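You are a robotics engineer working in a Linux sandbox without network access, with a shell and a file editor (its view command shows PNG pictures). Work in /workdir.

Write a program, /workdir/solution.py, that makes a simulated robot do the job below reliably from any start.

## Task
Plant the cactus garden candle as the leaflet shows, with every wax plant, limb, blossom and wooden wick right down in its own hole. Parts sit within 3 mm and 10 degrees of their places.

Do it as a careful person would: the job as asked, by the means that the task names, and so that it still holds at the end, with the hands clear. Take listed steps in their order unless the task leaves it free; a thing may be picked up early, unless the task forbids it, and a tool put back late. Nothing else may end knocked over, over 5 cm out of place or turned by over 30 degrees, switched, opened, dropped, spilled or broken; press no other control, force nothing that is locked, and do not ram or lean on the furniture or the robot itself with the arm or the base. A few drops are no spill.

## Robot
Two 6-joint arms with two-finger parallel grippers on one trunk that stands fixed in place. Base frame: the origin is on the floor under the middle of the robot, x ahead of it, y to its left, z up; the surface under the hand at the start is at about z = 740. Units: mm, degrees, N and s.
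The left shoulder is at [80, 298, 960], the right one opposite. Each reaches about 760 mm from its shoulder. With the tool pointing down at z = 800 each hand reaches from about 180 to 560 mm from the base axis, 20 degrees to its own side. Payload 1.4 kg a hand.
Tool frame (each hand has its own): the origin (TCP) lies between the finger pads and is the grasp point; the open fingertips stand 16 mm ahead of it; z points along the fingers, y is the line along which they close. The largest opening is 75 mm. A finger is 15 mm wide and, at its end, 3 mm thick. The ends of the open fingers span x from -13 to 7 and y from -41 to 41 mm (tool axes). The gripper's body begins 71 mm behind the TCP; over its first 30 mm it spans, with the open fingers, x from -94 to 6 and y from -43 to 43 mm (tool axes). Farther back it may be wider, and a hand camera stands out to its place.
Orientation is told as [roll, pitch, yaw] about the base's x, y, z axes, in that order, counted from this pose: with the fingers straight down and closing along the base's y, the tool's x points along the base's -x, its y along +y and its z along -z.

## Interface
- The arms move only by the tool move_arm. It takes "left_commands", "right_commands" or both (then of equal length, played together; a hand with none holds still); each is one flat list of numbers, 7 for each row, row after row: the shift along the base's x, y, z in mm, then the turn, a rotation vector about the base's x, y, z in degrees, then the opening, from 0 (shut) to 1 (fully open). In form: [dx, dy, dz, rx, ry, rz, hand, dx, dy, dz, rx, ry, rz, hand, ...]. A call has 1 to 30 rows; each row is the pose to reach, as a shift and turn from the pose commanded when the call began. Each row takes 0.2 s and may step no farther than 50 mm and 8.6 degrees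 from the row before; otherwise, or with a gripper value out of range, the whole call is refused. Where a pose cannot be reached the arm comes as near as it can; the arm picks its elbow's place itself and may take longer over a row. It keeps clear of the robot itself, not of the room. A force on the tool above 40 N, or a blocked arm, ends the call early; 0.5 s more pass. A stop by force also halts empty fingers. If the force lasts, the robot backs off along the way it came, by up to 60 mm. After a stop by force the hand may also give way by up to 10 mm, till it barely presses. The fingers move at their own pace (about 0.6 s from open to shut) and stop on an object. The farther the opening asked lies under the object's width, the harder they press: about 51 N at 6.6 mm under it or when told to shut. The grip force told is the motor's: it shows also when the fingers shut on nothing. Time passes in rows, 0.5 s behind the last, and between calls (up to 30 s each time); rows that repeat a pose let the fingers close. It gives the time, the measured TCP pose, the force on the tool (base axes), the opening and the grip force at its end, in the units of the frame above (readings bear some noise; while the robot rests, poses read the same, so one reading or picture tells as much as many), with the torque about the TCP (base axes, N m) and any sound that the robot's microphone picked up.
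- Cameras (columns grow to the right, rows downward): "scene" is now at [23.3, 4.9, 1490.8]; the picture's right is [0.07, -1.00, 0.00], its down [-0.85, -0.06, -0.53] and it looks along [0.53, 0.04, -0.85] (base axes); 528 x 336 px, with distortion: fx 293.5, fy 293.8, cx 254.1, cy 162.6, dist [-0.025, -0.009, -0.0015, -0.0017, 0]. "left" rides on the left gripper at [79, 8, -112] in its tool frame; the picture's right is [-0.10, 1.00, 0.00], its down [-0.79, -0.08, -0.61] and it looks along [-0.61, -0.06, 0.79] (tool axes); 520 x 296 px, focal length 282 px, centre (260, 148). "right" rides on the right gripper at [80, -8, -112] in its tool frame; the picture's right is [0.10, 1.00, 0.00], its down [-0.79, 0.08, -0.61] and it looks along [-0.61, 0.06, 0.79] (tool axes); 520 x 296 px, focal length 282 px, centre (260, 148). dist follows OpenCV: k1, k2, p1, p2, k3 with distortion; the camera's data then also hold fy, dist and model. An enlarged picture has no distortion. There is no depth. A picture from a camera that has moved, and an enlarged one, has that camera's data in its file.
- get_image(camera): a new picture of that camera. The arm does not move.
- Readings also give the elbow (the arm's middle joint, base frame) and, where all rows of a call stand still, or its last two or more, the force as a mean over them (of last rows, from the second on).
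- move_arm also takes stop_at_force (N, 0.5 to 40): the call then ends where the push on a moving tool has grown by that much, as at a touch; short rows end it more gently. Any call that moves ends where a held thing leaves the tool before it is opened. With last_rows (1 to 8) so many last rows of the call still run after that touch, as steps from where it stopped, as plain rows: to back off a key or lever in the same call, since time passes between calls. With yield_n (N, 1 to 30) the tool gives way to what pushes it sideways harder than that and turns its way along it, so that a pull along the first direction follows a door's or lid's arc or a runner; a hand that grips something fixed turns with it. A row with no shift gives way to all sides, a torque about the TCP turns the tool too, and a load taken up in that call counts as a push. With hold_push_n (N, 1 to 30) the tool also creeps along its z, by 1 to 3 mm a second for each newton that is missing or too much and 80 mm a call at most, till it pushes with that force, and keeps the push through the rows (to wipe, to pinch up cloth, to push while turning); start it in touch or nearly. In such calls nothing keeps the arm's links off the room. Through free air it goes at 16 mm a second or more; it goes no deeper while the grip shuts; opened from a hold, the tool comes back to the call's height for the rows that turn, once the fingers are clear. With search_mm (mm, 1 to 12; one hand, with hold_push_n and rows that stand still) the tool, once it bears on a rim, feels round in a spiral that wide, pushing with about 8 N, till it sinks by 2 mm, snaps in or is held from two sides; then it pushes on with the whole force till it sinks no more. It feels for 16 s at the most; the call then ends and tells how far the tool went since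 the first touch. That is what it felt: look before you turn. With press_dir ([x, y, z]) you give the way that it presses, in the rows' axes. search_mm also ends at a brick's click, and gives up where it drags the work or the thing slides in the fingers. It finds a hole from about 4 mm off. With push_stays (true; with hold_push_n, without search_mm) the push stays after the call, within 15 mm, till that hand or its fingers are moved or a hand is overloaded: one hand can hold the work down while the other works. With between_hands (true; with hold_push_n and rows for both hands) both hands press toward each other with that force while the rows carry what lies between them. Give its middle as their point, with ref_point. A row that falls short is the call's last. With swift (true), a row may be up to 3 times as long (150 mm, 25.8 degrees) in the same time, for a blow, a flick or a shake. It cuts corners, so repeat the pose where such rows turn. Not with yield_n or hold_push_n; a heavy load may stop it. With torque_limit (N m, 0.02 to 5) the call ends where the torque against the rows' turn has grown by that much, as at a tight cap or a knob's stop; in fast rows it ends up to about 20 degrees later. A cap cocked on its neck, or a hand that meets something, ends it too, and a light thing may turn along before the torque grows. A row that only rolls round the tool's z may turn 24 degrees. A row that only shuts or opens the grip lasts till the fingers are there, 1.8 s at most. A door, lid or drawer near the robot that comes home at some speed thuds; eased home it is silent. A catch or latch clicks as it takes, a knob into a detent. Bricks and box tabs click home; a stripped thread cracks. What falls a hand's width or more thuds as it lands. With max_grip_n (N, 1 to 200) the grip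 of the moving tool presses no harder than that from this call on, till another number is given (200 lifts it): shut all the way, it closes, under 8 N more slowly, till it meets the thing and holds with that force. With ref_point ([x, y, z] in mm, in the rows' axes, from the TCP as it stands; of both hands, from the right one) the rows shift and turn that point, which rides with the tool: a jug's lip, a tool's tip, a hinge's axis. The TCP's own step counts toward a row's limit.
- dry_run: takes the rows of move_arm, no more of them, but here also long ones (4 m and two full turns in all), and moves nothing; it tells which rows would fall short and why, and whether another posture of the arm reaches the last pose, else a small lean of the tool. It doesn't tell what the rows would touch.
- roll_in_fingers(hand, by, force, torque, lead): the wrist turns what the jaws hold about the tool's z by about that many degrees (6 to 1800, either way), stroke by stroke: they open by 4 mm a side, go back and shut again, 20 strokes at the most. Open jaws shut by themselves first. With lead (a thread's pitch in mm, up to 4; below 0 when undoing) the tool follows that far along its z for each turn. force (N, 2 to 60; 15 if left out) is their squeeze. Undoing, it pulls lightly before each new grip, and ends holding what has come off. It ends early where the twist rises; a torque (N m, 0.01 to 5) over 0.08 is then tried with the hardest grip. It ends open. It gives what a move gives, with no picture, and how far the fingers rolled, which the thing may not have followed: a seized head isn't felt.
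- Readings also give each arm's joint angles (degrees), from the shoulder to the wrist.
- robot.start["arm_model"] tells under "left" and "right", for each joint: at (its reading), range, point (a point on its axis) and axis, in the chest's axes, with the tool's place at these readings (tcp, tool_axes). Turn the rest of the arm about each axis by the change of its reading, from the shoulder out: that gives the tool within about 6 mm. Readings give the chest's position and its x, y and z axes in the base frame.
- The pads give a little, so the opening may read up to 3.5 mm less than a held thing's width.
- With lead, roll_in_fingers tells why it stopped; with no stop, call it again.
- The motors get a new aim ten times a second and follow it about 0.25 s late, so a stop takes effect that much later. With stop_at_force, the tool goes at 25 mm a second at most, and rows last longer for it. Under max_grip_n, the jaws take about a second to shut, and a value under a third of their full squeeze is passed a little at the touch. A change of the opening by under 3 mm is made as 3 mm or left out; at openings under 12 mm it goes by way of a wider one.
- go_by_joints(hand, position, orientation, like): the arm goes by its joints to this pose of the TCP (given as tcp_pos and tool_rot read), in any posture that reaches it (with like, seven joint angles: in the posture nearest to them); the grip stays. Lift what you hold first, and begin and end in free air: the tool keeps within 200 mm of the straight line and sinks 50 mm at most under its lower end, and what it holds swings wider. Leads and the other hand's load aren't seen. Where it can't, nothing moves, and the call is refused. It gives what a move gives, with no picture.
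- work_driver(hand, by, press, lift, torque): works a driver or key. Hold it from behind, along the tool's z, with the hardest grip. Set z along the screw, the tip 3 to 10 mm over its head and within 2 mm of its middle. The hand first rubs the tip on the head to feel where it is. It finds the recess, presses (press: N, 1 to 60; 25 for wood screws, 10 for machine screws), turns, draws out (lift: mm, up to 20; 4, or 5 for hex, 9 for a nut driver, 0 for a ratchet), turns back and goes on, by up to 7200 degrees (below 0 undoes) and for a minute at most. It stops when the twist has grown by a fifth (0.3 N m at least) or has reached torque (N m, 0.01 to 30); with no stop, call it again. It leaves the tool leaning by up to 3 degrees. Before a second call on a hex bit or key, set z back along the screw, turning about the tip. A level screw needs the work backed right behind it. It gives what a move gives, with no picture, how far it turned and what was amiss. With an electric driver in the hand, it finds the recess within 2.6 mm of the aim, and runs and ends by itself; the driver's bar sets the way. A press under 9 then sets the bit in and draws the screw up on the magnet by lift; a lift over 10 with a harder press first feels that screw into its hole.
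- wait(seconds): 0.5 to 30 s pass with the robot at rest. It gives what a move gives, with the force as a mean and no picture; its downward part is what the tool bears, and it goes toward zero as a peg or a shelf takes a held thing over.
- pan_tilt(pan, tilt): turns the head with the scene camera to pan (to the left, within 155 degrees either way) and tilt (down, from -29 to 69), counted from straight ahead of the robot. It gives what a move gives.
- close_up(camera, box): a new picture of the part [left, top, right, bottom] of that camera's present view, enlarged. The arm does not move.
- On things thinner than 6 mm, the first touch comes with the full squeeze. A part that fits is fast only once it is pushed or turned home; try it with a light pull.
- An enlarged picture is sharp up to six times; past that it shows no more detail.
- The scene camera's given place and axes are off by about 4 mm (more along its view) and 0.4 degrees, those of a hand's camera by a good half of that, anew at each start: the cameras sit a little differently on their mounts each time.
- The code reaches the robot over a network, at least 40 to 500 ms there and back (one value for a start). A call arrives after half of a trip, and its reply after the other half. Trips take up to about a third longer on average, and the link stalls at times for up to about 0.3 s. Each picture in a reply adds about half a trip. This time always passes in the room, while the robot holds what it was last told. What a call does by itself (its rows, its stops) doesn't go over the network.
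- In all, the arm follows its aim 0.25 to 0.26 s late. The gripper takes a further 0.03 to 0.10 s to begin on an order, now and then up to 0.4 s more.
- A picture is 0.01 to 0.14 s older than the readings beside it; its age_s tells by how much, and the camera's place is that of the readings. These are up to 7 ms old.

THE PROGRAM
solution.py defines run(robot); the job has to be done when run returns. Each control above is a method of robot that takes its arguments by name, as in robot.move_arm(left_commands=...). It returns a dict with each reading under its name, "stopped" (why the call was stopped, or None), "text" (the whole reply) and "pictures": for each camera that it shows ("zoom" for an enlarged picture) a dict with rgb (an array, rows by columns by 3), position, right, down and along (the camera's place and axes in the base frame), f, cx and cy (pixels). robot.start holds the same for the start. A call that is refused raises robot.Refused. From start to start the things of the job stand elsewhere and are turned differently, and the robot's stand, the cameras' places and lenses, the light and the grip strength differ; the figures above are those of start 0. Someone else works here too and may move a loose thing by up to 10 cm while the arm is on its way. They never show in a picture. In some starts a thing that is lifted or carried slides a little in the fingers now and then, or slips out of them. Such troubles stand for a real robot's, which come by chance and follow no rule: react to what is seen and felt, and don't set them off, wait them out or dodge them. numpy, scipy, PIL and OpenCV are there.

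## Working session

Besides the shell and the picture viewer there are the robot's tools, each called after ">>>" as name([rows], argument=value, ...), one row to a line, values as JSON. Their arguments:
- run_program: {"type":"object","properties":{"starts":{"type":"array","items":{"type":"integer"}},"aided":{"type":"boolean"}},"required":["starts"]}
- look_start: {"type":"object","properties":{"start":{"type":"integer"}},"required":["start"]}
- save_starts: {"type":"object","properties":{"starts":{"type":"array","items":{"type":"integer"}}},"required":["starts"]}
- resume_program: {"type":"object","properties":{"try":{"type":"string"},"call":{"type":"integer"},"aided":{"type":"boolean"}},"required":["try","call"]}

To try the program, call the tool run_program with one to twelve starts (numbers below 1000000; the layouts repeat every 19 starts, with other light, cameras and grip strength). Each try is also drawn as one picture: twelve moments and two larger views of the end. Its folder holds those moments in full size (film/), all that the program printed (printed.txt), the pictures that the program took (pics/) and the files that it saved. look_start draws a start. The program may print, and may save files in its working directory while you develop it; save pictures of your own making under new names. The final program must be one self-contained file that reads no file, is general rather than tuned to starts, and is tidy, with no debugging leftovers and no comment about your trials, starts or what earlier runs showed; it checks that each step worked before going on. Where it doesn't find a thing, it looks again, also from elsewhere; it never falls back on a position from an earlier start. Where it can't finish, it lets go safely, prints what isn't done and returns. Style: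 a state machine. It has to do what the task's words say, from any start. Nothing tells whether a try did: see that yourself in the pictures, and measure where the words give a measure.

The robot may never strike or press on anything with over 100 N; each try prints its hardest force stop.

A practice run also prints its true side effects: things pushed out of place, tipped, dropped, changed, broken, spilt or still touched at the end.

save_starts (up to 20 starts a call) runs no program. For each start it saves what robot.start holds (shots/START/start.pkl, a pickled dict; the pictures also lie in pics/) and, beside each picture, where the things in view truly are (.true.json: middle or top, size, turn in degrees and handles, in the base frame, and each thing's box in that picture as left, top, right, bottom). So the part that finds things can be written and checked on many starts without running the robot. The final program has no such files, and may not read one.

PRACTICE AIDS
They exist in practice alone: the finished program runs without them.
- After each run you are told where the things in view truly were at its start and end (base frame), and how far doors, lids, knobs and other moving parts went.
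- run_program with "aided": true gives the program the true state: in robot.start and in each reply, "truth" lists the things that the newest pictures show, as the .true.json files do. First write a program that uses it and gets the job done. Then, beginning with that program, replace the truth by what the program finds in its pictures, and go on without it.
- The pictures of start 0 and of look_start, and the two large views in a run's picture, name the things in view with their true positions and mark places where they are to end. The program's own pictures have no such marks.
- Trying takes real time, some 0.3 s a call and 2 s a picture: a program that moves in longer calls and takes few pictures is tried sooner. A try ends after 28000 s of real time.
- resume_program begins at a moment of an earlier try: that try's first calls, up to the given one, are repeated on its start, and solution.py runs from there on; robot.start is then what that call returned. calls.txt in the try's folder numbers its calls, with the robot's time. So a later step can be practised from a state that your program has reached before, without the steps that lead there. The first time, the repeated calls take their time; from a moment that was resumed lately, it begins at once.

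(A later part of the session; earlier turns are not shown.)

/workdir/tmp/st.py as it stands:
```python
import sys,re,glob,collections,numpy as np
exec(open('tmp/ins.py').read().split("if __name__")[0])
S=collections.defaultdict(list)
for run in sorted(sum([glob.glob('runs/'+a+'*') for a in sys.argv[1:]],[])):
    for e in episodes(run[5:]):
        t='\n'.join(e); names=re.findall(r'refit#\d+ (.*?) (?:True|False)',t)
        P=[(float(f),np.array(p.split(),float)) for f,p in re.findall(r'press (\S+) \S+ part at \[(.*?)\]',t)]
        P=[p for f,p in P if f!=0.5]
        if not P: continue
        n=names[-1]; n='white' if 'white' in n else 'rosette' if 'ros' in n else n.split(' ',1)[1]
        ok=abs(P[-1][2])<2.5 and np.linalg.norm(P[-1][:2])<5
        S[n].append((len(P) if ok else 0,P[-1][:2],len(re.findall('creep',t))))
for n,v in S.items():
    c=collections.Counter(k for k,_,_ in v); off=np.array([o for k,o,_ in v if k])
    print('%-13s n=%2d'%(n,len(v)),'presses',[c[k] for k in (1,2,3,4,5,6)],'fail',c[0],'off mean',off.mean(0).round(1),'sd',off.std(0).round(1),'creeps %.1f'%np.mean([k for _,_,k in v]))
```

```bash
cd /workdir && cat runs/031_start25/printed.txt | cut -c1-170; awk '/@12[5-9][0-9] /{p=1} /@18[0-9][0-9] /{p=0} p' runs/031_start25/trace.txt | grep -v "creep\|^choose\|^plan_on\|^check_hold" | cut -c1-170 | sed 's/agree/a/;s/clash/c/;s/spill/s/' | head -120
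```

```text
white pale rosette pick it is not seen before the fingers @ 919
white pale rosette pick it is not seen before the fingers @ 944
white pale rosette hand_over it is not seen before the fingers @ 1012
green arm insert it has not gone into its hole @ 1107
green arm insert it has not gone into its hole @ 1129
green arm insert it has not gone into its hole @ 1154
lime small pad release it is not seen to sit in its hole @ 1333
lime small pad insert it has not gone into its hole @ 1408
lime small pad insert it has not gone into its hole @ 1761
lime small pad check_hold it is not seen in the fingers @ 1770
lime small pad check_hold it is not seen in the fingers @ 1773
orange blossom insert it has not gone into its hole @ 1968
orange blossom insert it has not gone into its hole @ 1995
orange blossom insert it has not gone into its hole @ 2014
lime small pad insert it has not gone into its hole @ 2334
planted 15 missing ['lime small pad', 'lime small pad', 'orange blossom'] real 3862 cpu 250 mem 566
insert @1258 t1780 cpu145 
    press 1.5 0 part at [-0.6 -0.8  6.6] F [0.5, 1.5, 5.4]
    press 2.5 3 part at [-0.5 -0.8  3.8] F [3.1, -1.2, 4.3]
    press 4 4.5 part at [-0.6  0.8 -0.9] F [-0.9, 0.1, 4.3]
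    press 0.5 0 part at [-0.3  0.3 -0.2] F [-1.3, 0.0, 0.1]
   refit#109 lime small pad True a 0.19 c 0.00 s 0.00 moved [ 0.6 -1.7  1.4] [-1.  -0.2  3.4] l(0.4)[-0.1 -0. ] r(0.3)[0. 0.]
release @1267 t1804 cpu145 
   refit#110 lime small pad True a 0.91 c 0.00 s 0.00 moved [ 0.2 -0.1 -0.1] [1.2 1.1 1.7] l(0.4)[-0.   0.2] r(0.3)[-0.2 -0. ]
take_stock @1272 t1809 cpu145 
pick @1281 t1824 cpu147 lime small pad left cost 1.0 lean 47 w 24 at [-55. 200. 763.] tilt 0
   refit#111 lime small pad True a 0.83 c 0.00 s 0.00 moved [ 1.8 -0.6 -0.2] [-0.2 -1.6  0.4] l(2.0)[-0.6 -0.8]
    closed left 22.0 15.6
   refit#112 lime small pad True a 0.45 c 0.00 s 0.00 moved [ 1.1 -0.7  1.2] [-2.7  0.5 -2.3] l(0.4)[-0.  0.]
line_up @1294 t1850 cpu147 cost 0.2 lean 45 to [ 30. -82. 836.]
   refit#113 lime large pad True a 0.75 c 0.00 s 0.00 moved [ 0.1  0.1 -0.1] [0.2 0.7 4.9] l(2.0)[1.3 1.5] r(2.0)[0.8 2.1] s(1.0)[-0.2  0.8]
   refit#114 lime large pad True a 0.82 c 0.00 s 0.00 moved [ 0.2  0.1 -0.1] [-0.   0.4 -1.1] l(0.5)[-0.1 -0. ] r(0.5)[-0.   0.2] s(0.4)[0.1 0.2] r(2.0)[0.1 1
   refit#115 lime small pad True a 0.40 c 0.00 s 0.00 moved [-3.4  0.6  1. ] [ 0.  -3.5 -1. ] l(0.3)[ 0.  -0.6] r(0.4)[-1.  -0.1] s(0.3)[ 0.3 -0. ] r(0.3)[0.2
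insert @1308 t1868 cpu149 
    press 1.5 0 part at [ 3.2 -2.4  2.3] F [1.4, 0.0, 2.4]
    press 2.5 3 part at [ 5.2 -2.2  1.9] F [4.4, -1.6, 2.5]
    press 4 4.5 part at [ 6.6 -0.6  0.1] F [-5.5, 4.4, 3.1]
    press 0.5 0 part at [ 6.  -1.6  2.1] F [0.7, 0.2, 1.7]
   refit#116 lime small pad True a 0.07 c 0.00 s 0.01 moved [-2.8  5.2 -1.2] [ 3.6  5.5 -3.7] l(1.0)[ 1.1 -1. ] r(0.3)[-0.  0.] s(1.0)[-0.4 -0.2]
release @1318 t1892 cpu149 
   refit#117 lime small pad True a 0.16 c 0.02 s 0.00 moved [ 0.8 -0.3 -1.5] [ 5.6  6.5 -6.2] l(1.0)[ 1.  -1.2] r(0.3)[-0.3 -0.5] s(1.0)[-0.2  0.2]
   refit#118 lime small pad True a 0.21 c 0.03 s 0.10 moved [1.3 1.  2.8] [-2.3  2.   2.7] l(0.4)[ 1.5 -0. ] r(2.0)[ 5.1 -1.3] s(1.0)[-0.4 -1.9]
   TROUBLE it is not seen to sit in its hole
recover @1333 t1905 cpu150 
take_stock @1334 t1908 cpu150 
   identify lime [ 30. -82. 849.] [('lime small pad', array([ 43.6, -33.1, 801.4]), array([0.54, 0.21, 0.82]), np.float64(0.25))]
pick @1358 t1939 cpu154 lime small pad left cost 6.5 lean 7 w 10 at [-55. 275. 763.] tilt 1
   refit#119 lime small pad True a 0.82 c 0.00 s 0.00 moved [ 0.1 -0.1 -0.2] [ 1.5 -0.1 -0.8] l(0.4)[-0.1 -0.2] r(3.6)[-0.3  1.1] s(1.0)[-0.7 -0.1]
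    closed left 9.2 20.4
   refit#120 lime small pad True a 0.26 c 0.00 s 0.00 moved [0.3 0.3 1.8] [ 1.  -0.2  1.1] l(0.4)[-0.   0.1] r(1.0)[ 0.1 -0.3]
line_up @1375 t1969 cpu155 cost 5.8 lean 5 to [-55. 200. 763.]
   refit#121 lime small pad True a 0.38 c 0.00 s 0.00 moved [ 0.5 -0.1 -0.4] [ 3.5 -0.4  5.9] l(0.4)[-0.  0.] r(2.0)[-1.8 -0.7] r(0.5)[-0.1 -0. ] r(2.3)[-0.  
insert @1394 t2000 cpu156 
    press 1.5 0 part at [0.6 0.3 6.3] F [-2.4, -0.1, 4.1]
    press 2.5 3 part at [ 0.5 -0.1 -0.9] F [0.7, 0.1, 2.3]
    press 0.5 0 part at [ 0.5  0.7 -0.5] F [-2.1, 0.1, -0.9]
   refit#122 lime small pad False a 0.01 c 0.00 s 0.00 moved [ 1.1  0.7 -1.3] [ 2.3 -4.3  0.4] l(0.4)[-0. -0.] r(0.8)[ 0.1 -0. ]
   refit#123 lime small pad False a 0.00 c 0.00 s 0.00 moved [-0.6  0.4  0.3] [0.3 1.4 0.1] l(0.4)[-0. -0.] r(2.0)[-0.2  1.2]
   TROUBLE it has not gone into its hole
recover @1408 t2024 cpu157 
   refit#124 lime small pad False a 0.02 c 0.00 s 0.00 moved [0.5 0.  1.4] [-4.3 -0.8  3.7] l(0.4)[-0. -0.] r(2.0)[-0.2  1.2]
   refit#125 lime small pad True a 0.12 c 0.00 s 0.00 moved [-0.1 -0.2 -0.2] [-0.5 -1.8 -2.1] l(0.4)[ 0. -0.] r(0.5)[0. 0.]
line_up @1418 t2033 cpu158 cost 6.4 lean 8 to [-55. 200. 763.]
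   refit#126 lime small pad True a 0.33 c 0.00 s 0.00 moved [0.2 1.8 0.3] [2.1 0.3 0.1] l(0.4)[-0.1  0. ] r(0.4)[-0.1 -0.3] s(0.4)[-0.   0.2] r(2.3)[-1.5  1.8
insert @1437 t2056 cpu159 
    press 1.5 0 part at [ 0.7 -0.4  5.7] F [-0.8, 0.4, 2.7]
    press 2.5 3 part at [ 0.3 -0.4 -0.6] F [0.8, -0.6, 2.6]
    press 0.5 0 part at [ 0.6 -1.3 -0.4] F [0.4, -0.2, 1.2]
   refit#127 lime small pad True a 0.06 c 0.00 s 0.00 moved [ 0.   0.9 -0.5] [ 0.1 -0.4  0.1] l(0.4)[-0. -0.] r(0.4)[ 0. -0.] s(1.0)[ 0. -0.]
release @1448 t2079 cpu159 
   refit#128 lime small pad True a 0.88 c 0.00 s 0.00 moved [-0.   0.  -0.9] [ 1.6  0.8 -0.9] l(0.4)[-0.3 -0.2] r(0.4)[0.  0.2] s(1.0)[-0.1 -0.2]
take_stock @1454 t2084 cpu160 
pick @1462 t2099 cpu164 lime small pad left cost 16.1 lean 21 w 24 at [-55. 200. 763.] tilt 0
   refit#129 lime small pad True a 0.80 c 0.00 s 0.00 moved [-0.3  0.1 -0.4] [ 0.6  2.4 -0.2] l(0.4)[ 0.  -0.1] s(1.0)[0.  0.1]
    closed left 21.8 17.0
   refit#130 lime small pad True a 0.39 c 0.00 s 0.00 moved [1.4 0.2 1.5] [ 0.2 -2.6 -0.2] l(1.0)[-0.   0.4] s(1.0)[0.1 0.2]
hand_over @1475 t2122 cpu166 cost 16.0 w 10
   refit#131 lime small pad True a 0.30 c 0.00 s 0.00 moved [-0.1 -0.1 -0.2] [ 0.7  0.2 -0.1] l(0.4)[-0.   0.1] r(0.4)[-0.1  0.1] s(1.0)[-0.3 -0.1]
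    closed right 8.6 36.5
   refit#132 lime small pad True a 0.40 c 0.00 s 0.00 moved [-0.   0.1 -0.8] [-0.4  1.2 -1.2] l(0.4)[0.1 0.1] r(0.4)[-0. -0.] s(1.0)[ 0.5 -0.3]
hand_over @1498 t2156 cpu167 cost 7.3 w 24
   refit#133 lime small pad True a 0.40 c 0.00 s 0.00 moved [0.5 0.4 1.1] [-1.8  1.1 -1.9] l(0.4)[ 0.1 -0.1] r(2.0)[0.  0.5] s(1.0)[-0.5 -0.6]
    closed left 21.8 16.3
   refit#134 lime small pad True a 0.50 c 0.00 s 0.00 moved [ 3.9 -5.4  0.3] [ 2.8  1.6 16.3] l(0.4)[-0.  -0.1] r(1.0)[ 0.  -0.7] s(1.0)[ 0.2 -0.5]
hand_over @1520 t2184 cpu170 cost 14.7 w 10
   refit#135 lime small pad True a 0.46 c 0.00 s 0.00 moved [0.  0.5 0.4] [-1.3 -1.2  1.6] l(0.4)[-0.1 -0.2] r(0.4)[ 0.2 -0.2] s(1.0)[ 0.1 -0.4]
    closed right 9.2 21.8
   refit#136 lime small pad True a 0.33 c 0.00 s 0.00 moved [ 0.2 -0.9  1.8] [-1.2  0.1  0.2] l(0.4)[ 0.1 -0. ] r(0.4)[0.1 0.1] s(1.0)[-0.1 -0.1]
hand_over @1542 t2206 cpu171 cost 8.1 w 24
   refit#137 lime small pad True a 0.29 c 0.00 s 0.00 moved [ 0.6 -0.3 -0. ] [-0.4 -0.8 -1.2] l(0.4)[-0.1 -0.1] r(2.0)[ 0.3 -0.1] s(1.0)[-0.6 -0.2]
    closed left 21.8 16.1
   refit#138 lime small pad True a 0.45 c 0.01 s 0.02 moved [ 3.3 -7.   3.4] [ 5.7  9.7 19.2] l(0.4)[-0.4 -0.3] r(1.1)[0.6 0.2] s(1.0)[-2.6  1.5]
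hand_over @1568 t2233 cpu174 cost 14.7 w 10
   refit#139 lime small pad True a 0.44 c 0.00 s 0.00 moved [-0.2  1.   0.7] [-0.6  0.8 -0.4] l(0.4)[-0.1 -0.2] r(0.4)[ 0.3 -0.3] s(1.0)[ 0.4 -0.2]
    closed right 8.8 34.5
   refit#140 lime small pad True a 0.37 c 0.00 s 0.00 moved [-0.5 -0.1 -0.4] [ 3.6 -0.4 -2.3] l(0.4)[ 0.1 -0.1] r(0.4)[0.1 0.1] s(1.0)[-0.1 -0.4]
hand_over @1590 t2256 cpu175 cost 8.0 w 24
   refit#141 lime small pad True a 0.25 c 0.00 s 0.00 moved [ 1.1 -1.5 -0.1] [ 2.3 -2.2  3.4] l(0.4)[-0.  0.] r(2.0)[1.  0.5] s(1.0)[ 0.3 -0.3]
    closed left 21.6 17.0
   refit#142 lime small pad True a 0.34 c 0.00 s 0.00 moved [ 4.8 -0.5 -2.8] [ 0.8 -0.9 16.6] l(0.4)[0.2 0. ] r(0.4)[-0. -0.] s(1.0)[ 0.4 -0.5]
hand_over @1615 t2288 cpu178 cost 14.8 w 10
   refit#143 lime small pad True a 0.50 c 0.00 s 0.00 moved [ 0.2  0.4 -0.3] [ 0.7 -0.   1. ] l(0.4)[-0.1 -0.2] r(0.4)[ 0.2 -0.3] s(1.0)[ 0.3 -0.4]
    closed right 9.0 19.1
   refit#144 lime small pad True a 0.37 c 0.00 s 0.00 moved [-0.1 -1.7  0.8] [ 1.1 -1.8  0.5] l(0.4)[0.3 0.1] r(0.4)[-0.1  0.3] s(1.0)[ 0.  -0.1]
set_down @1640 t2316 cpu179 
take_stock @1648 t2335 cpu179 
   identify lime [-155.   -1.  761.] [('lime small pad', array([-167.9,  -12.6,  753.2]), array([0.61, 0.79, 0.03]), np.float64(0.98))]
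pick @1672 t2355 cpu190 lime small pad left cost 5.1 lean 0 w 24 at [-168.  -13.  753.] tilt 88
   refit#145 lime small pad True a 0.82 c 0.00 s 0.00 moved [ 0.7  0.6 -0.7] [-0.5  0.3 -0.6] l(2.0)[ 0.9 -0.4] r(0.5)[-0.1 -0.1] s(1.0)[-0.1 -0.2]
    closed left 20.4 16.5
   refit#146 lime small pad True a 0.48 c 0.00 s 0.00 moved [ 1.9 -2.5  1.8] [-1.  -0.9  6.4] l(1.0)[-0.1 -0.2] r(0.4)[-0.   0.1] s(1.0)[-0.1 -0.1]
line_up @1687 t2385 cpu191 cost 1.2 lean 89 to [  32. -106.  836.]
   refit#147 lime large pad True a 0.61 c 0.08 s 0.00 moved [ 0.4 -0.1 -0.1] [  0.5  -1.2 -10.1] l(2.0)[ 2.1 -0.5] r(0.5)[-0.8 -0.8]
   refit#148 lime small pad True a 0.37 c 0.01 s 0.00 moved [-2.3  0.9 -0.8] [ 0.2  5.7 -4.5] l(0.5)[-0.3 -0.3] r(0.3)[0.1 0.1] r(0.4)[0.1 0.1]
insert @1700 t2404 cpu192 
    press 1.5 0 part at [ 1.2 -1.7  6.8] F [-1.6, 0.5, 2.0]
    press 2.5 3 part at [ 0.5 -0.3 -0.1] F [-0.9, 1.0, 3.5]
    press 0.5 0 part at [ 0.1 -0.3  0.9] F [1.5, -0.7, 0.0]
   refit#149 lime small pad True a 0.12 c 0.00 s 0.05 moved [-1.9 -1.3  1. ] [-3.7  1.6  1.6] l(1.0)[-0.7 -0.5] r(0.3)[0.  0.2]
release @1710 t2425 cpu192 
   refit#150 lime small pad True a 0.54 c 0.00 s 0.01 moved [ 0.2 -0.7  0.5] [ 2.8  0.9 -0.4] l(1.0)[-1.8  2.8] r(0.3)[ 0.  -0.3] s(1.0)[ 0.1 -0.3]
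take_stock @1716 t2431 cpu192 
pick @1724 t2444 cpu194 lime small pad right cost 1.6 lean 53 w 24 at [  29. -107.  836.] tilt 1
   refit#151 lime small pad True a 0.52 c 0.00 s 0.00 moved [2.1 0.4 0.1] [ 4.5 -0.1 -0.2] r(2.0)[-1.5  0.7]
    closed right 22.4 15.9
   refit#152 lime small pad True a 0.42 c 0.00 s 0.00 moved [4.1 0.7 0.8] [ 1.7 -3.1  3.6] r(1.2)[0.1 0.1]
line_up @1736 t2466 cpu194 cost 0.2 lean 50 to [  29. -107.  836.]
   refit#153 lime large pad True a 0.69 c 0.02 s 0.02 moved [ 0.1  0.1 -0. ] [-0.7  2.8  1.4] l(0.4)[ 0.1 -0.1] r(2.0)[ 1.2 -0.3]
   refit#154 lime large pad True a 0.69 c 0.02 s 0.04 moved [-0.2 -0.   0. ] [-0.2  1.5 -0.9] l(0.3)[-0.1  0.1] r(0.5)[ 0. -0.] l(0.3)[-0.1  0.1]
   refit#155 lime small pad True a 0.37 c 0.00 s 0.00 moved [-2.5  0.3 -0.1] [0.9 2.3 0.1] l(0.3)[-0.2 -0.1] r(0.4)[-0.   0.5] l(0.3)[-0.2 -0. ]
insert @1748 t2475 cpu195 
    press 1.5 0 part at [5.1 1.3 9.2] F [-1.0, -1.2, 2.9]
    press 2.5 3 part at [7.2 1.1 8.7] F [1.4, 0.9, 3.0]
    press 4 4.5 part at [7.7 1.5 7.9] F [-2.3, -1.9, 5.2]
    press 5 6 part at [-2.3 -0.2 -8.2] F [0.7, 1.7, 3.6]
    press 0.5 0 part at [-3.6  1.4 -5.9] F [1.7, 1.3, -0.3]
```

```bash
cd /workdir && export OMP_NUM_THREADS=1; python tmp/st.py 031; python tmp/ins.py 031 "wick" all | cut -c1-330
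```

```text
large barrel  n=11 presses [10, 0, 0, 0, 0, 0] fail 1 off mean [0.2 0.2] sd [0.6 0.8] creeps 3.3
trunk         n=10 presses [9, 0, 0, 0, 0, 0] fail 1 off mean [-0.   0.1] sd [0.8 0.5] creeps 2.9
large pad     n= 8 presses [1, 6, 0, 0, 0, 0] fail 1 off mean [0.6 0. ] sd [1.  0.8] creeps 3.0
wick          n=18 presses [2, 9, 1, 0, 0, 0] fail 6 off mean [0.2 0.4] sd [0.6 1. ] creeps 3.3
small barrel  n= 8 presses [7, 1, 0, 0, 0, 0] fail 0 off mean [0.1 0.2] sd [0.7 0.3] creeps 2.9
rosette       n=39 presses [26, 7, 2, 3, 0, 0] fail 1 off mean [0.1 0. ] sd [0.6 0.8] creeps 3.0
white         n=14 presses [7, 1, 2, 0, 0, 0] fail 4 off mean [-0.3  0.1] sd [0.5 1.2] creeps 3.1
arm           n=24 presses [18, 4, 0, 0, 0, 0] fail 2 off mean [0.7 0.4] sd [0.6 1.4] creeps 2.7
small pad     n=32 presses [16, 7, 3, 0, 0, 0] fail 6 off mean [0.6 0.1] sd [1.  1.2] creeps 2.7
blossom       n=29 presses [24, 5, 0, 0, 0, 0] fail 0 off mean [0.4 0.3] sd [0.7 1.3] creeps 3.0
20 wick @487 L46 #23 a.42 [-0.4,0.,0.8][-0,-1,3] lrl p0.6,0.1,10.1 p-0.3,0.5,0.5 p0.2,-0.4,1., #24 a.06 [0.9,0.,0.,][0,-1,-0] lr #25 a.89 [0.4,0.1,-0.2][-0,0,1] lr
20 wick @532 L37 #28 a.40 [-2.4,-0.1,1.5][0,2,0,] lrsl p2.7,1.2,10.4 p0.7,0.6,-0.1 p1.3,0.1,1., #29 a.10 [-0.2,-0.2,-0.1][0,0,0,] lrS #30 a.89 [-0.3,-0.,0.1][0,0,-5] lr
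22 wick @513 L53 #25 a.43 [-1.,-0.,0.5][0,-0,4] lrl p0.8,0.9,10.1 !!
22 wick @539 L52 #27 a.49 [-0.4,-0.,0.,][-0,-0,1,] lrl p6.5,-1.8,7.7 p2.8,-1.2,-3.4 p3.2,-2.1,-3.6 #28 a.07 [-1.2,-0.3,2.7][0,1,-0] lR #29 a.89 [0.5,0.1,-0.3][-0,3,2] lR
22 wick @618 L40 #34 a.41 [-1.8,-0.,1.,][0,0,4,] lrSl p3.7,-0.8,10.5 p9.3,-2.1,5.3 p8.7,-0.5,4., p3.5,-1.1,-4.1 p4.,-1.7,-2.3 #35 a.06 [-2.7,0.1,-0.2][0,2,-0] lr #36 a.89 [0.1,0.2,0.2][-0,-0,2,] lr
24 wick @441 L49 #22 a.31 [-0.3,0.,0.3][-0,1,-1] lrr p3.5,-0.7,9., p1.1,-1.5,-0.5 p1.5,-1.3,0.4 #23 a.12 [-0.3,-0.1,0.4][0,0,0,] Lr #24 a.90 [-0.2,0.2,-0.2][-0,-2,-1] lr
24 wick @488 L36 #27 a.47 [-0.4,0.4,-0.,][0,1,1] lrl p0.9,-0.5,8.9 p-0.3,0.3,-0.3 p0.4,0.6,0.5 #28 a.17 [0.7,0.1,-0.2][0,-0,-0] lr #29 a.90 [0.5,0.2,-0.,][-0,0,1] lr
25 wick @473 L55 #24 a.31 [-0.7,0.,0.8][0,3,-3,] lrr p3.3,-0.6,6.3 p3.2,-0.5,2.6 p0.8,-0.6,-1.1 p1.,-0.9,0.2 #25 a.12 [-0.8,0.1,0.8][0,0,-0] Lr #26 a.89 [-0.1,-0.,-0.5][0,-0,-3] Lr
25 wick @519 L43 #29 a.43 [-1.1,0.1,1.,][0,2,0] lrl p-0.1,2.,8.6 p-0.9,1.1,-2.4 p-0.2,0.6,0.5 #30 a.14 [0.1,0.1,1.,][0,0,0,] lr #31 a.90 [-0.,0.1,0.,][-0,-0,2] lr
29 wick @458 L43 #23 a.46 [0.2,0.1,0.3][0,0,3] lrl p2.4,1.2,8.3 p1.,1.9,-0.9 p1.6,1.3,0.7 #24 a.15 [0.4,-0.1,0.3][-0,-0,0,] lr #25 a.89 [0.,-0.,-0.3][0,-0,3] lr
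29 wick @503 L36 #28 a.48 [-1.,0.6,0.7][0,0,3] lrsl p2.,-0.2,9.9 p4.6,-0.2,8.7 p9.6,-0.8,7.4 p10.3,1.6,4.4 p6.5,-0.8,6.7 #29 a.40 [-7.4,0.8,3.3][1,20,0] lrS !!
29 wick @533 L62 #31 a.38 [-0.4,-0.8,2.6][0,0,3] lRl p7.3,-0.4,9.8 p7.5,0.,9.3 p5.9,0.7,7.7 p-5.6,-1.3,-6.7 p-3.7,-0.2,-4.2 #32 a.32 [-8.5,1.2,3.6][1,22,-3] lR !!
31 wick @508 L35 #27 a.36 [-1.5,0.1,0.5][0,1,2] lrsl p-0.7,0.8,2.4 p-0.2,0.4,0.3 p-0.3,1.,0.7 #28 a.08 [0.5,-0.,-0.1][-0,-0,-0] lr #29 a.89 [0.,0.1,0.1][0,-0,1] lr
31 wick @553 L36 #32 a.40 [-1.4,-0.6,0.7][-1,0,0] lrSl p0.8,0.7,0.9 p1.2,0.4,1.1 #33 a.11 [0.2,-0.1,-0.3][0,-0,0] lr #34 a.88 [0.4,0.3,-0.7][-0,0,-0] lr
32 wick @568 L36 #32 a.45 [-1.5,-0.,0.7][-0,0,3] lrl p1.1,-0.2,9.1 p-0.1,0.1,-0.2 p0.5,-0.7,0.4 #33 a.11 [0.9,-0.,0.1][0,-0,-0] lr #34 a.90 [0.,0.2,-0.1][-0,-0,2] lr
32 wick @614 L36 #37 a.42 [-0.9,-0.,0.6][0,1,1] lrsl p0.1,-0.5,0.9 p0.3,-0.6,1.3 #38 a.11 [0.4,0.1,-0.2][0,-1,0] lrS #39 a.88 [0.,0.2,-0.7][-0,-0,0] lr
34 wick @546 L36 #28 a.41 [-2.,-0.,1.1][0,0,2,] lrsl p0.2,0.9,1.9 p-0.6,2.3,1.3 p0.,1.,2. #29 a.09 [0.6,0.,-1.3][-0,-1,0] lrS #30 a.90 [0.3,0.2,-0.2][-0,-0,1] lr
34 wick @594 L37 #33 a.47 [-2.5,0.2,1.8][0,-0,0] lrsl p4.6,1.3,10.2 p3.7,1.6,4.9 p1.,1.3,2.6 p-2.6,0.6,-3.1 p-2.2,0.5,-1.6 #34 a.04 [2.9,0.,2.8][0,-2,1,] lrS #35 a.88 [0.7,0.1,-1.,][0,3,1] lr
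```

```bash
cd /workdir && cat src/30_view.py
```

```text
# ----------------------------------------------------------------- pictures
# Each colour runs from its chroma in plain light to that in light thrown back by wood and wax.
COLOURS = {"blue": (-0.35 + 0.32j, -0.17 + 0.1j), "purple": (0.38 + 0.62j, 0.6 + 0.45j),
           "pink": (0.72 + 0.4j, 0.95 + 0.3j), "red": (1.0 + 0.03j, 1.4 - 0.1j), "brown": (0.55 - 0.46j, 0.75 - 0.62j),
           "orange": (0.62 - 1.0j, 0.95 - 1.3j), "yellow": (0.16 - 1.1j, 0.4 - 1.7j),
           "lime": (-0.13 - 0.82j, 0.03 - 1.15j), "green": (-0.72 - 0.58j, -0.3 - 0.75j),
           "teal": (-0.72 - 0.05j, -0.45 - 0.25j), "plain": (0j, 0.33 - 0.47j)}
BOARD_CHROMA = 0.08 - 0.11j


def off_colour(chroma, colour):
    a, b = COLOURS[colour]
    along = (chroma - a) / (b - a)
    return abs(b - a) * np.abs(along - np.clip(along.real, 0, 1))


def alike(a, b):
    """Whether two colours may be taken for each other."""
    return a == b or {a, b} in ({"green", "lime"}, {"green", "teal"}, {"lime", "yellow"}, {"pink", "red"},
                                {"pink", "purple"}, {"orange", "brown"}, {"teal", "blue"})


def colour_cast(views):
    """The cast of a camera, from how it shows the board."""
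    X = np.array([(x, y, BOARD) for x in range(-200, -70, 10) for y in range(-390, 400, 10)])
    chroma = np.concatenate([view.chroma[tuple(view.project(X[view.shows(X, 2)]).astype(int).T[::-1])] + view.cast
                             for view in views]) - BOARD_CHROMA
    chroma = chroma[np.abs(chroma) < 0.16]
    return complex(np.median(chroma.real), np.median(chroma.imag)) if len(chroma) > 50 else 0j


def given_pose(picture):
    u, _, vt = np.linalg.svd(np.array([picture["right"], picture["down"], picture["along"]]).T)
    return frame(u @ vt, picture["position"])


class View:
    """A picture with the place of its camera."""

    def __init__(self, picture, pose, cast=0j):
        self.rgb, self.f, self.cast = np.asarray(picture["rgb"]), picture["f"], cast
        self.centre = np.array([picture["cx"], picture["cy"]], float)
        self.size = np.array(self.rgb.shape[1::-1])
        self.given, self.pose, self.slack = given_pose(picture), pose, 1.0
        self.hand, self.robot = None, []

    @cached_property
    def chroma(self):
        """Colour apart from brightness: red over green as the real part, blue over green as the imaginary one."""
        logs = np.log(cv2.GaussianBlur(self.rgb.astype(np.float32), (0, 0), 0.8) + 4)
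        return (logs[..., 0] - logs[..., 1] + 1j * (logs[..., 2] - logs[..., 1]) - self.cast).astype(np.complex64)

    @cached_property
    def nearest(self):
        """How far each pixel's chroma lies from the nearest colour of a part."""
        return np.min([off_colour(self.chroma, colour) for colour in COLOURS if colour != "plain"], axis=0)

    @cached_property
    def plain(self):
        return off_colour(self.chroma, "plain")

    @property
    def eye(self):
        return self.pose[:3, 3]

    def project(self, X, pose=None):
        Y = apply(inverse(self.pose if pose is None else pose), X)
        return self.centre + self.f * Y[..., :2] / np.maximum(Y[..., 2:], 1)

    def rays(self, uv):
        d = (np.asarray(uv, float) - self.centre) / self.f
        return unit(np.concatenate([d, np.ones_like(d[..., :1])], -1)) @ self.pose[:3, :3].T

    def ground(self, uv, z):
        d = self.rays(uv)
        return self.eye + d * (z - self.eye[2]) / d[..., 2:]

    def scale(self, X):
        """Pixels to the millimetre at these places."""
        return self.f / np.maximum((X - self.eye) @ self.pose[:3, 2], 1)

    def mend(self, miss, slack):
        """Takes in that things appear some millimetres from where they were expected in the picture."""
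        way = -self.pose[:3, :2] @ miss
        self.pose, self.slack = shifted(self.pose, way), max(slack, 0.3)
        if self.hand and self.hand.wide and apart(self.hand.wide.given, self.given)[0] < 1:
            self.hand.mend(way, self.slack)
        self.robot = [(solid, shifted(pose, way)) for solid, pose in self.robot]

    def shows(self, X, border=0):
        uv = self.project(X)
        return ((uv > border) & (uv < self.size - border)).all(-1) & (self.scale(X) < self.f / 30)


def dark_spots(rgb, size):
    """Column, row and area of the dark spots up to that size on even ground."""
    grey = cv2.GaussianBlur(rgb[..., :2].mean(2).astype(np.float32), (0, 0), 0.6)
    ground = cv2.morphologyEx(grey, cv2.MORPH_CLOSE, np.ones((size, size)))
    dark = 1 - grey / (ground + 1)
    labels, _ = ndimage.label((dark > 0.22) & (ground > 50))
    spots = []
    for label, (rows, cols) in enumerate(ndimage.find_objects(labels), 1):
        window = np.s_[max(rows.start - 3, 0):rows.stop + 3, max(cols.start - 3, 0):cols.stop + 3]
        spot = (labels[window] == label).astype(np.uint8)
        extent = (rows.stop - rows.start, cols.stop - cols.start)
        if spot.shape != (extent[0] + 6, extent[1] + 6) or max(extent) > 2.5 * size or spot.sum() < 4:
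            continue
        near = cv2.dilate(spot, np.ones((3, 3))) > 0
        ring = grey[window][(cv2.dilate(spot, np.ones((5, 5))) > 0) & ~near]
        peak = dark[window][near].max()
        if peak > 0.3 and ring.min() > 0.72 * np.median(ring):
            weight = np.clip(dark[window] / peak - 0.3, 0, 0.4) * near / 0.4
            row, col = ndimage.center_of_mass(weight)
            spots.append((cols.start - 2.5 + col, rows.start - 2.5 + row, weight.sum()))
    return np.array(spots).reshape(-1, 3)


def dark_mouths(view, holes, sizes):
    """Middles and areas in pixels of the dark parts of chamfered holes, and the sine of the view's slope."""
    sight = unit(holes - view.eye)
    sine = np.maximum(-sight[:, 2], 0.05)
    away = unit(sight * [1, 1, 0])
    hidden = CHAMFER * np.maximum(np.sqrt(1 - sine ** 2) / sine - 1, 0)
    share = np.maximum(1 - hidden * (np.abs(away[:, :2]) / sizes).max(1), 0.01)
    area = sizes.prod(1) * np.where(sizes[:, 0] == sizes[:, 1], np.pi / 4, 1) * share * sine
    slant = sight @ view.pose[:3, 2]
    return holes + away * hidden[:, None] / 2 - [0, 0, CHAMFER], area * view.scale(holes) ** 2 / np.maximum(slant, 0.3), sine


def find_trough(points):
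    """The board's frame from dark spots that were laid out at the height of the wax."""
    spots, holes = points @ [1, 1j, 0], MARKS[:len(TROUGH_HOLES)] @ [1, 1j, 0]
    tree, best = cKDTree(points[:, :2]), (0, None)
    for a, b in ((5, 10), (0, 2), (6, 9)):
        factors = (spots[:, None] - spots) / (holes[a] - holes[b])
        for i, j in np.argwhere(np.abs(np.abs(factors) - 1) < 0.05):
            laid = (np.append(holes, 0) - holes[a]) * factors[i, j] + spots[i]
            misses = tree.query(np.c_[laid.real, laid.imag][:-1])[0]
            score = np.maximum(1 - (misses / 4) ** 2, 0).sum()
            if score > best[0]:
                best = score, frame(axis_turn(2, np.angle(factors[i, j], deg=True)), [laid[-1].real, laid[-1].imag, 0])
    return best[1] if best[0] > 7 else None


class Calibration:
    """Learns a camera's errors from the holes of the trough and the stands.

    model(reading, x) gives the camera's frames for rows x of errors. These have
    a lasting part of about `spread`, and a part of about `play` that differs
    from picture to picture.
    """

    def __init__(self, model, spread, play):
        self.model, self.spread, self.play = model, np.array(spread, float), np.array(play, float)
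        self.prior = np.zeros(len(spread))
        self.errors, self.doubt = self.prior.copy(), np.diag(self.spread ** 2)
        self.sightings = []

    def linearise(self, reading, view, X):
        steps = np.vstack([np.zeros(len(self.errors)), 0.01 * np.eye(len(self.errors))])
        uv = view.project(X, self.model(reading, self.errors + steps))
        return uv[0], np.moveaxis(uv[1:] - uv[0], 0, -1) / 0.01

    def match(self, reading, view, free):
        """Pairs the free holes with dark spots, by the largest set of pairs that agree."""
        X, areas, sine = dark_mouths(view, MARKS, MARK_SIZES)
        seen = free & view.shows(X, -25) & (sine > 0.22) & (areas > 3)
        if not seen.any():
            return X[:0], X[:0, :2]
        X, areas = X[seen], areas[seen]
        spots = dark_spots(view.rgb, int(np.clip(9 * view.scale(X).max(), 11, 61)) | 1)
        uv, J = self.linearise(reading, view, X)
        fits = (spots[:, 2] > 0.5 * areas[:, None]) & (spots[:, 2] < 1.5 * areas[:, None] + 12)
        noise = (0.4 + 0.5 * np.sqrt(self.doubt[0, 0])) ** 2 * np.eye(2)

        def misfits(x, doubt):
            S = np.linalg.inv(J @ doubt @ J.transpose(0, 2, 1) + noise)
            miss = spots[:, :2] - (uv + J @ x)[:, None]
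            return miss, S, np.where(fits, np.einsum("nmi,nij,nmj->nm", miss, S, miss), np.inf)

        def grow(i, j):
            x, doubt, pairs, cost = 0 * self.errors, self.doubt + np.diag(self.play ** 2), {}, 0
            while True:
                miss, S, misfit = misfits(x, doubt)
                if pairs:
                    misfit[list(pairs)] = misfit[:, list(pairs.values())] = np.inf
                    i, j = np.unravel_index(misfit.argmin(), misfit.shape)
                if misfit[i, j] > 14:
                    return len(pairs) - cost / 20, pairs
                gain = doubt @ J[i].T @ S[i]
                x, doubt, cost = x + gain @ miss[i, j], doubt - gain @ J[i] @ doubt, cost + misfit[i, j]
                pairs[i] = j

        first = misfits(0 * self.errors, self.doubt + np.diag(self.play ** 2))[2]
        seeds = sorted(map(tuple, np.argwhere(first < 14)), key=lambda pair: first[pair])
        best, tried = (0, {}), set()
        for seed in seeds[:40]:
            if seed not in tried:
                grown = grow(*seed)
                tried |= set(grown[1].items())
                best = max(best, grown, key=lambda found: found[0])
        return X[list(best[1])], spots[list(best[1].values()), :2]

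    def weigh(self, reading, view, X, seen):
        """Slopes and misses of one picture, and the weights that allow for its play."""
        uv, J = self.linearise(reading, view, X)
        J, miss = J.reshape(-1, len(self.errors)), (seen - uv).ravel()
        noise = np.repeat(0.15 ** 2 + (0.08 * view.scale(X)) ** 2, 2)
        play = J * self.play ** 2 @ J.T
        left = noise * np.linalg.solve(play + J @ self.doubt @ J.T + np.diag(noise), miss)
        return J, miss, np.linalg.inv(play + np.diag(noise + left ** 2))

    def learn(self, reading, view, free):
        """Takes in a picture; gives the errors at that picture and the number of holes found."""
        X, seen = self.match(reading, view, free)
        if len(X) < (2 if len(self.sightings) > 4 else 7):
            return self.errors, 0
        if len(X) > 3:
            self.sightings = self.sightings[:12] + self.sightings[12:][-24:] + [(reading, view, X, seen)]
            for _ in range(4 if len(self.sightings) < 8 else 1):
                H, g = np.diag(self.spread ** -2.0), (self.prior - self.errors) / self.spread ** 2
                for J, miss, W in [self.weigh(*sighting) for sighting in self.sightings]:
                    H, g = H + J.T @ W @ J, g + J.T @ W @ miss
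                self.doubt = np.linalg.inv(H)
                self.errors = self.errors + self.doubt @ g
        J, miss, W = self.weigh(reading, view, X, seen)
        return self.errors + self.play ** 2 * (J.T @ W @ miss), len(X)
```

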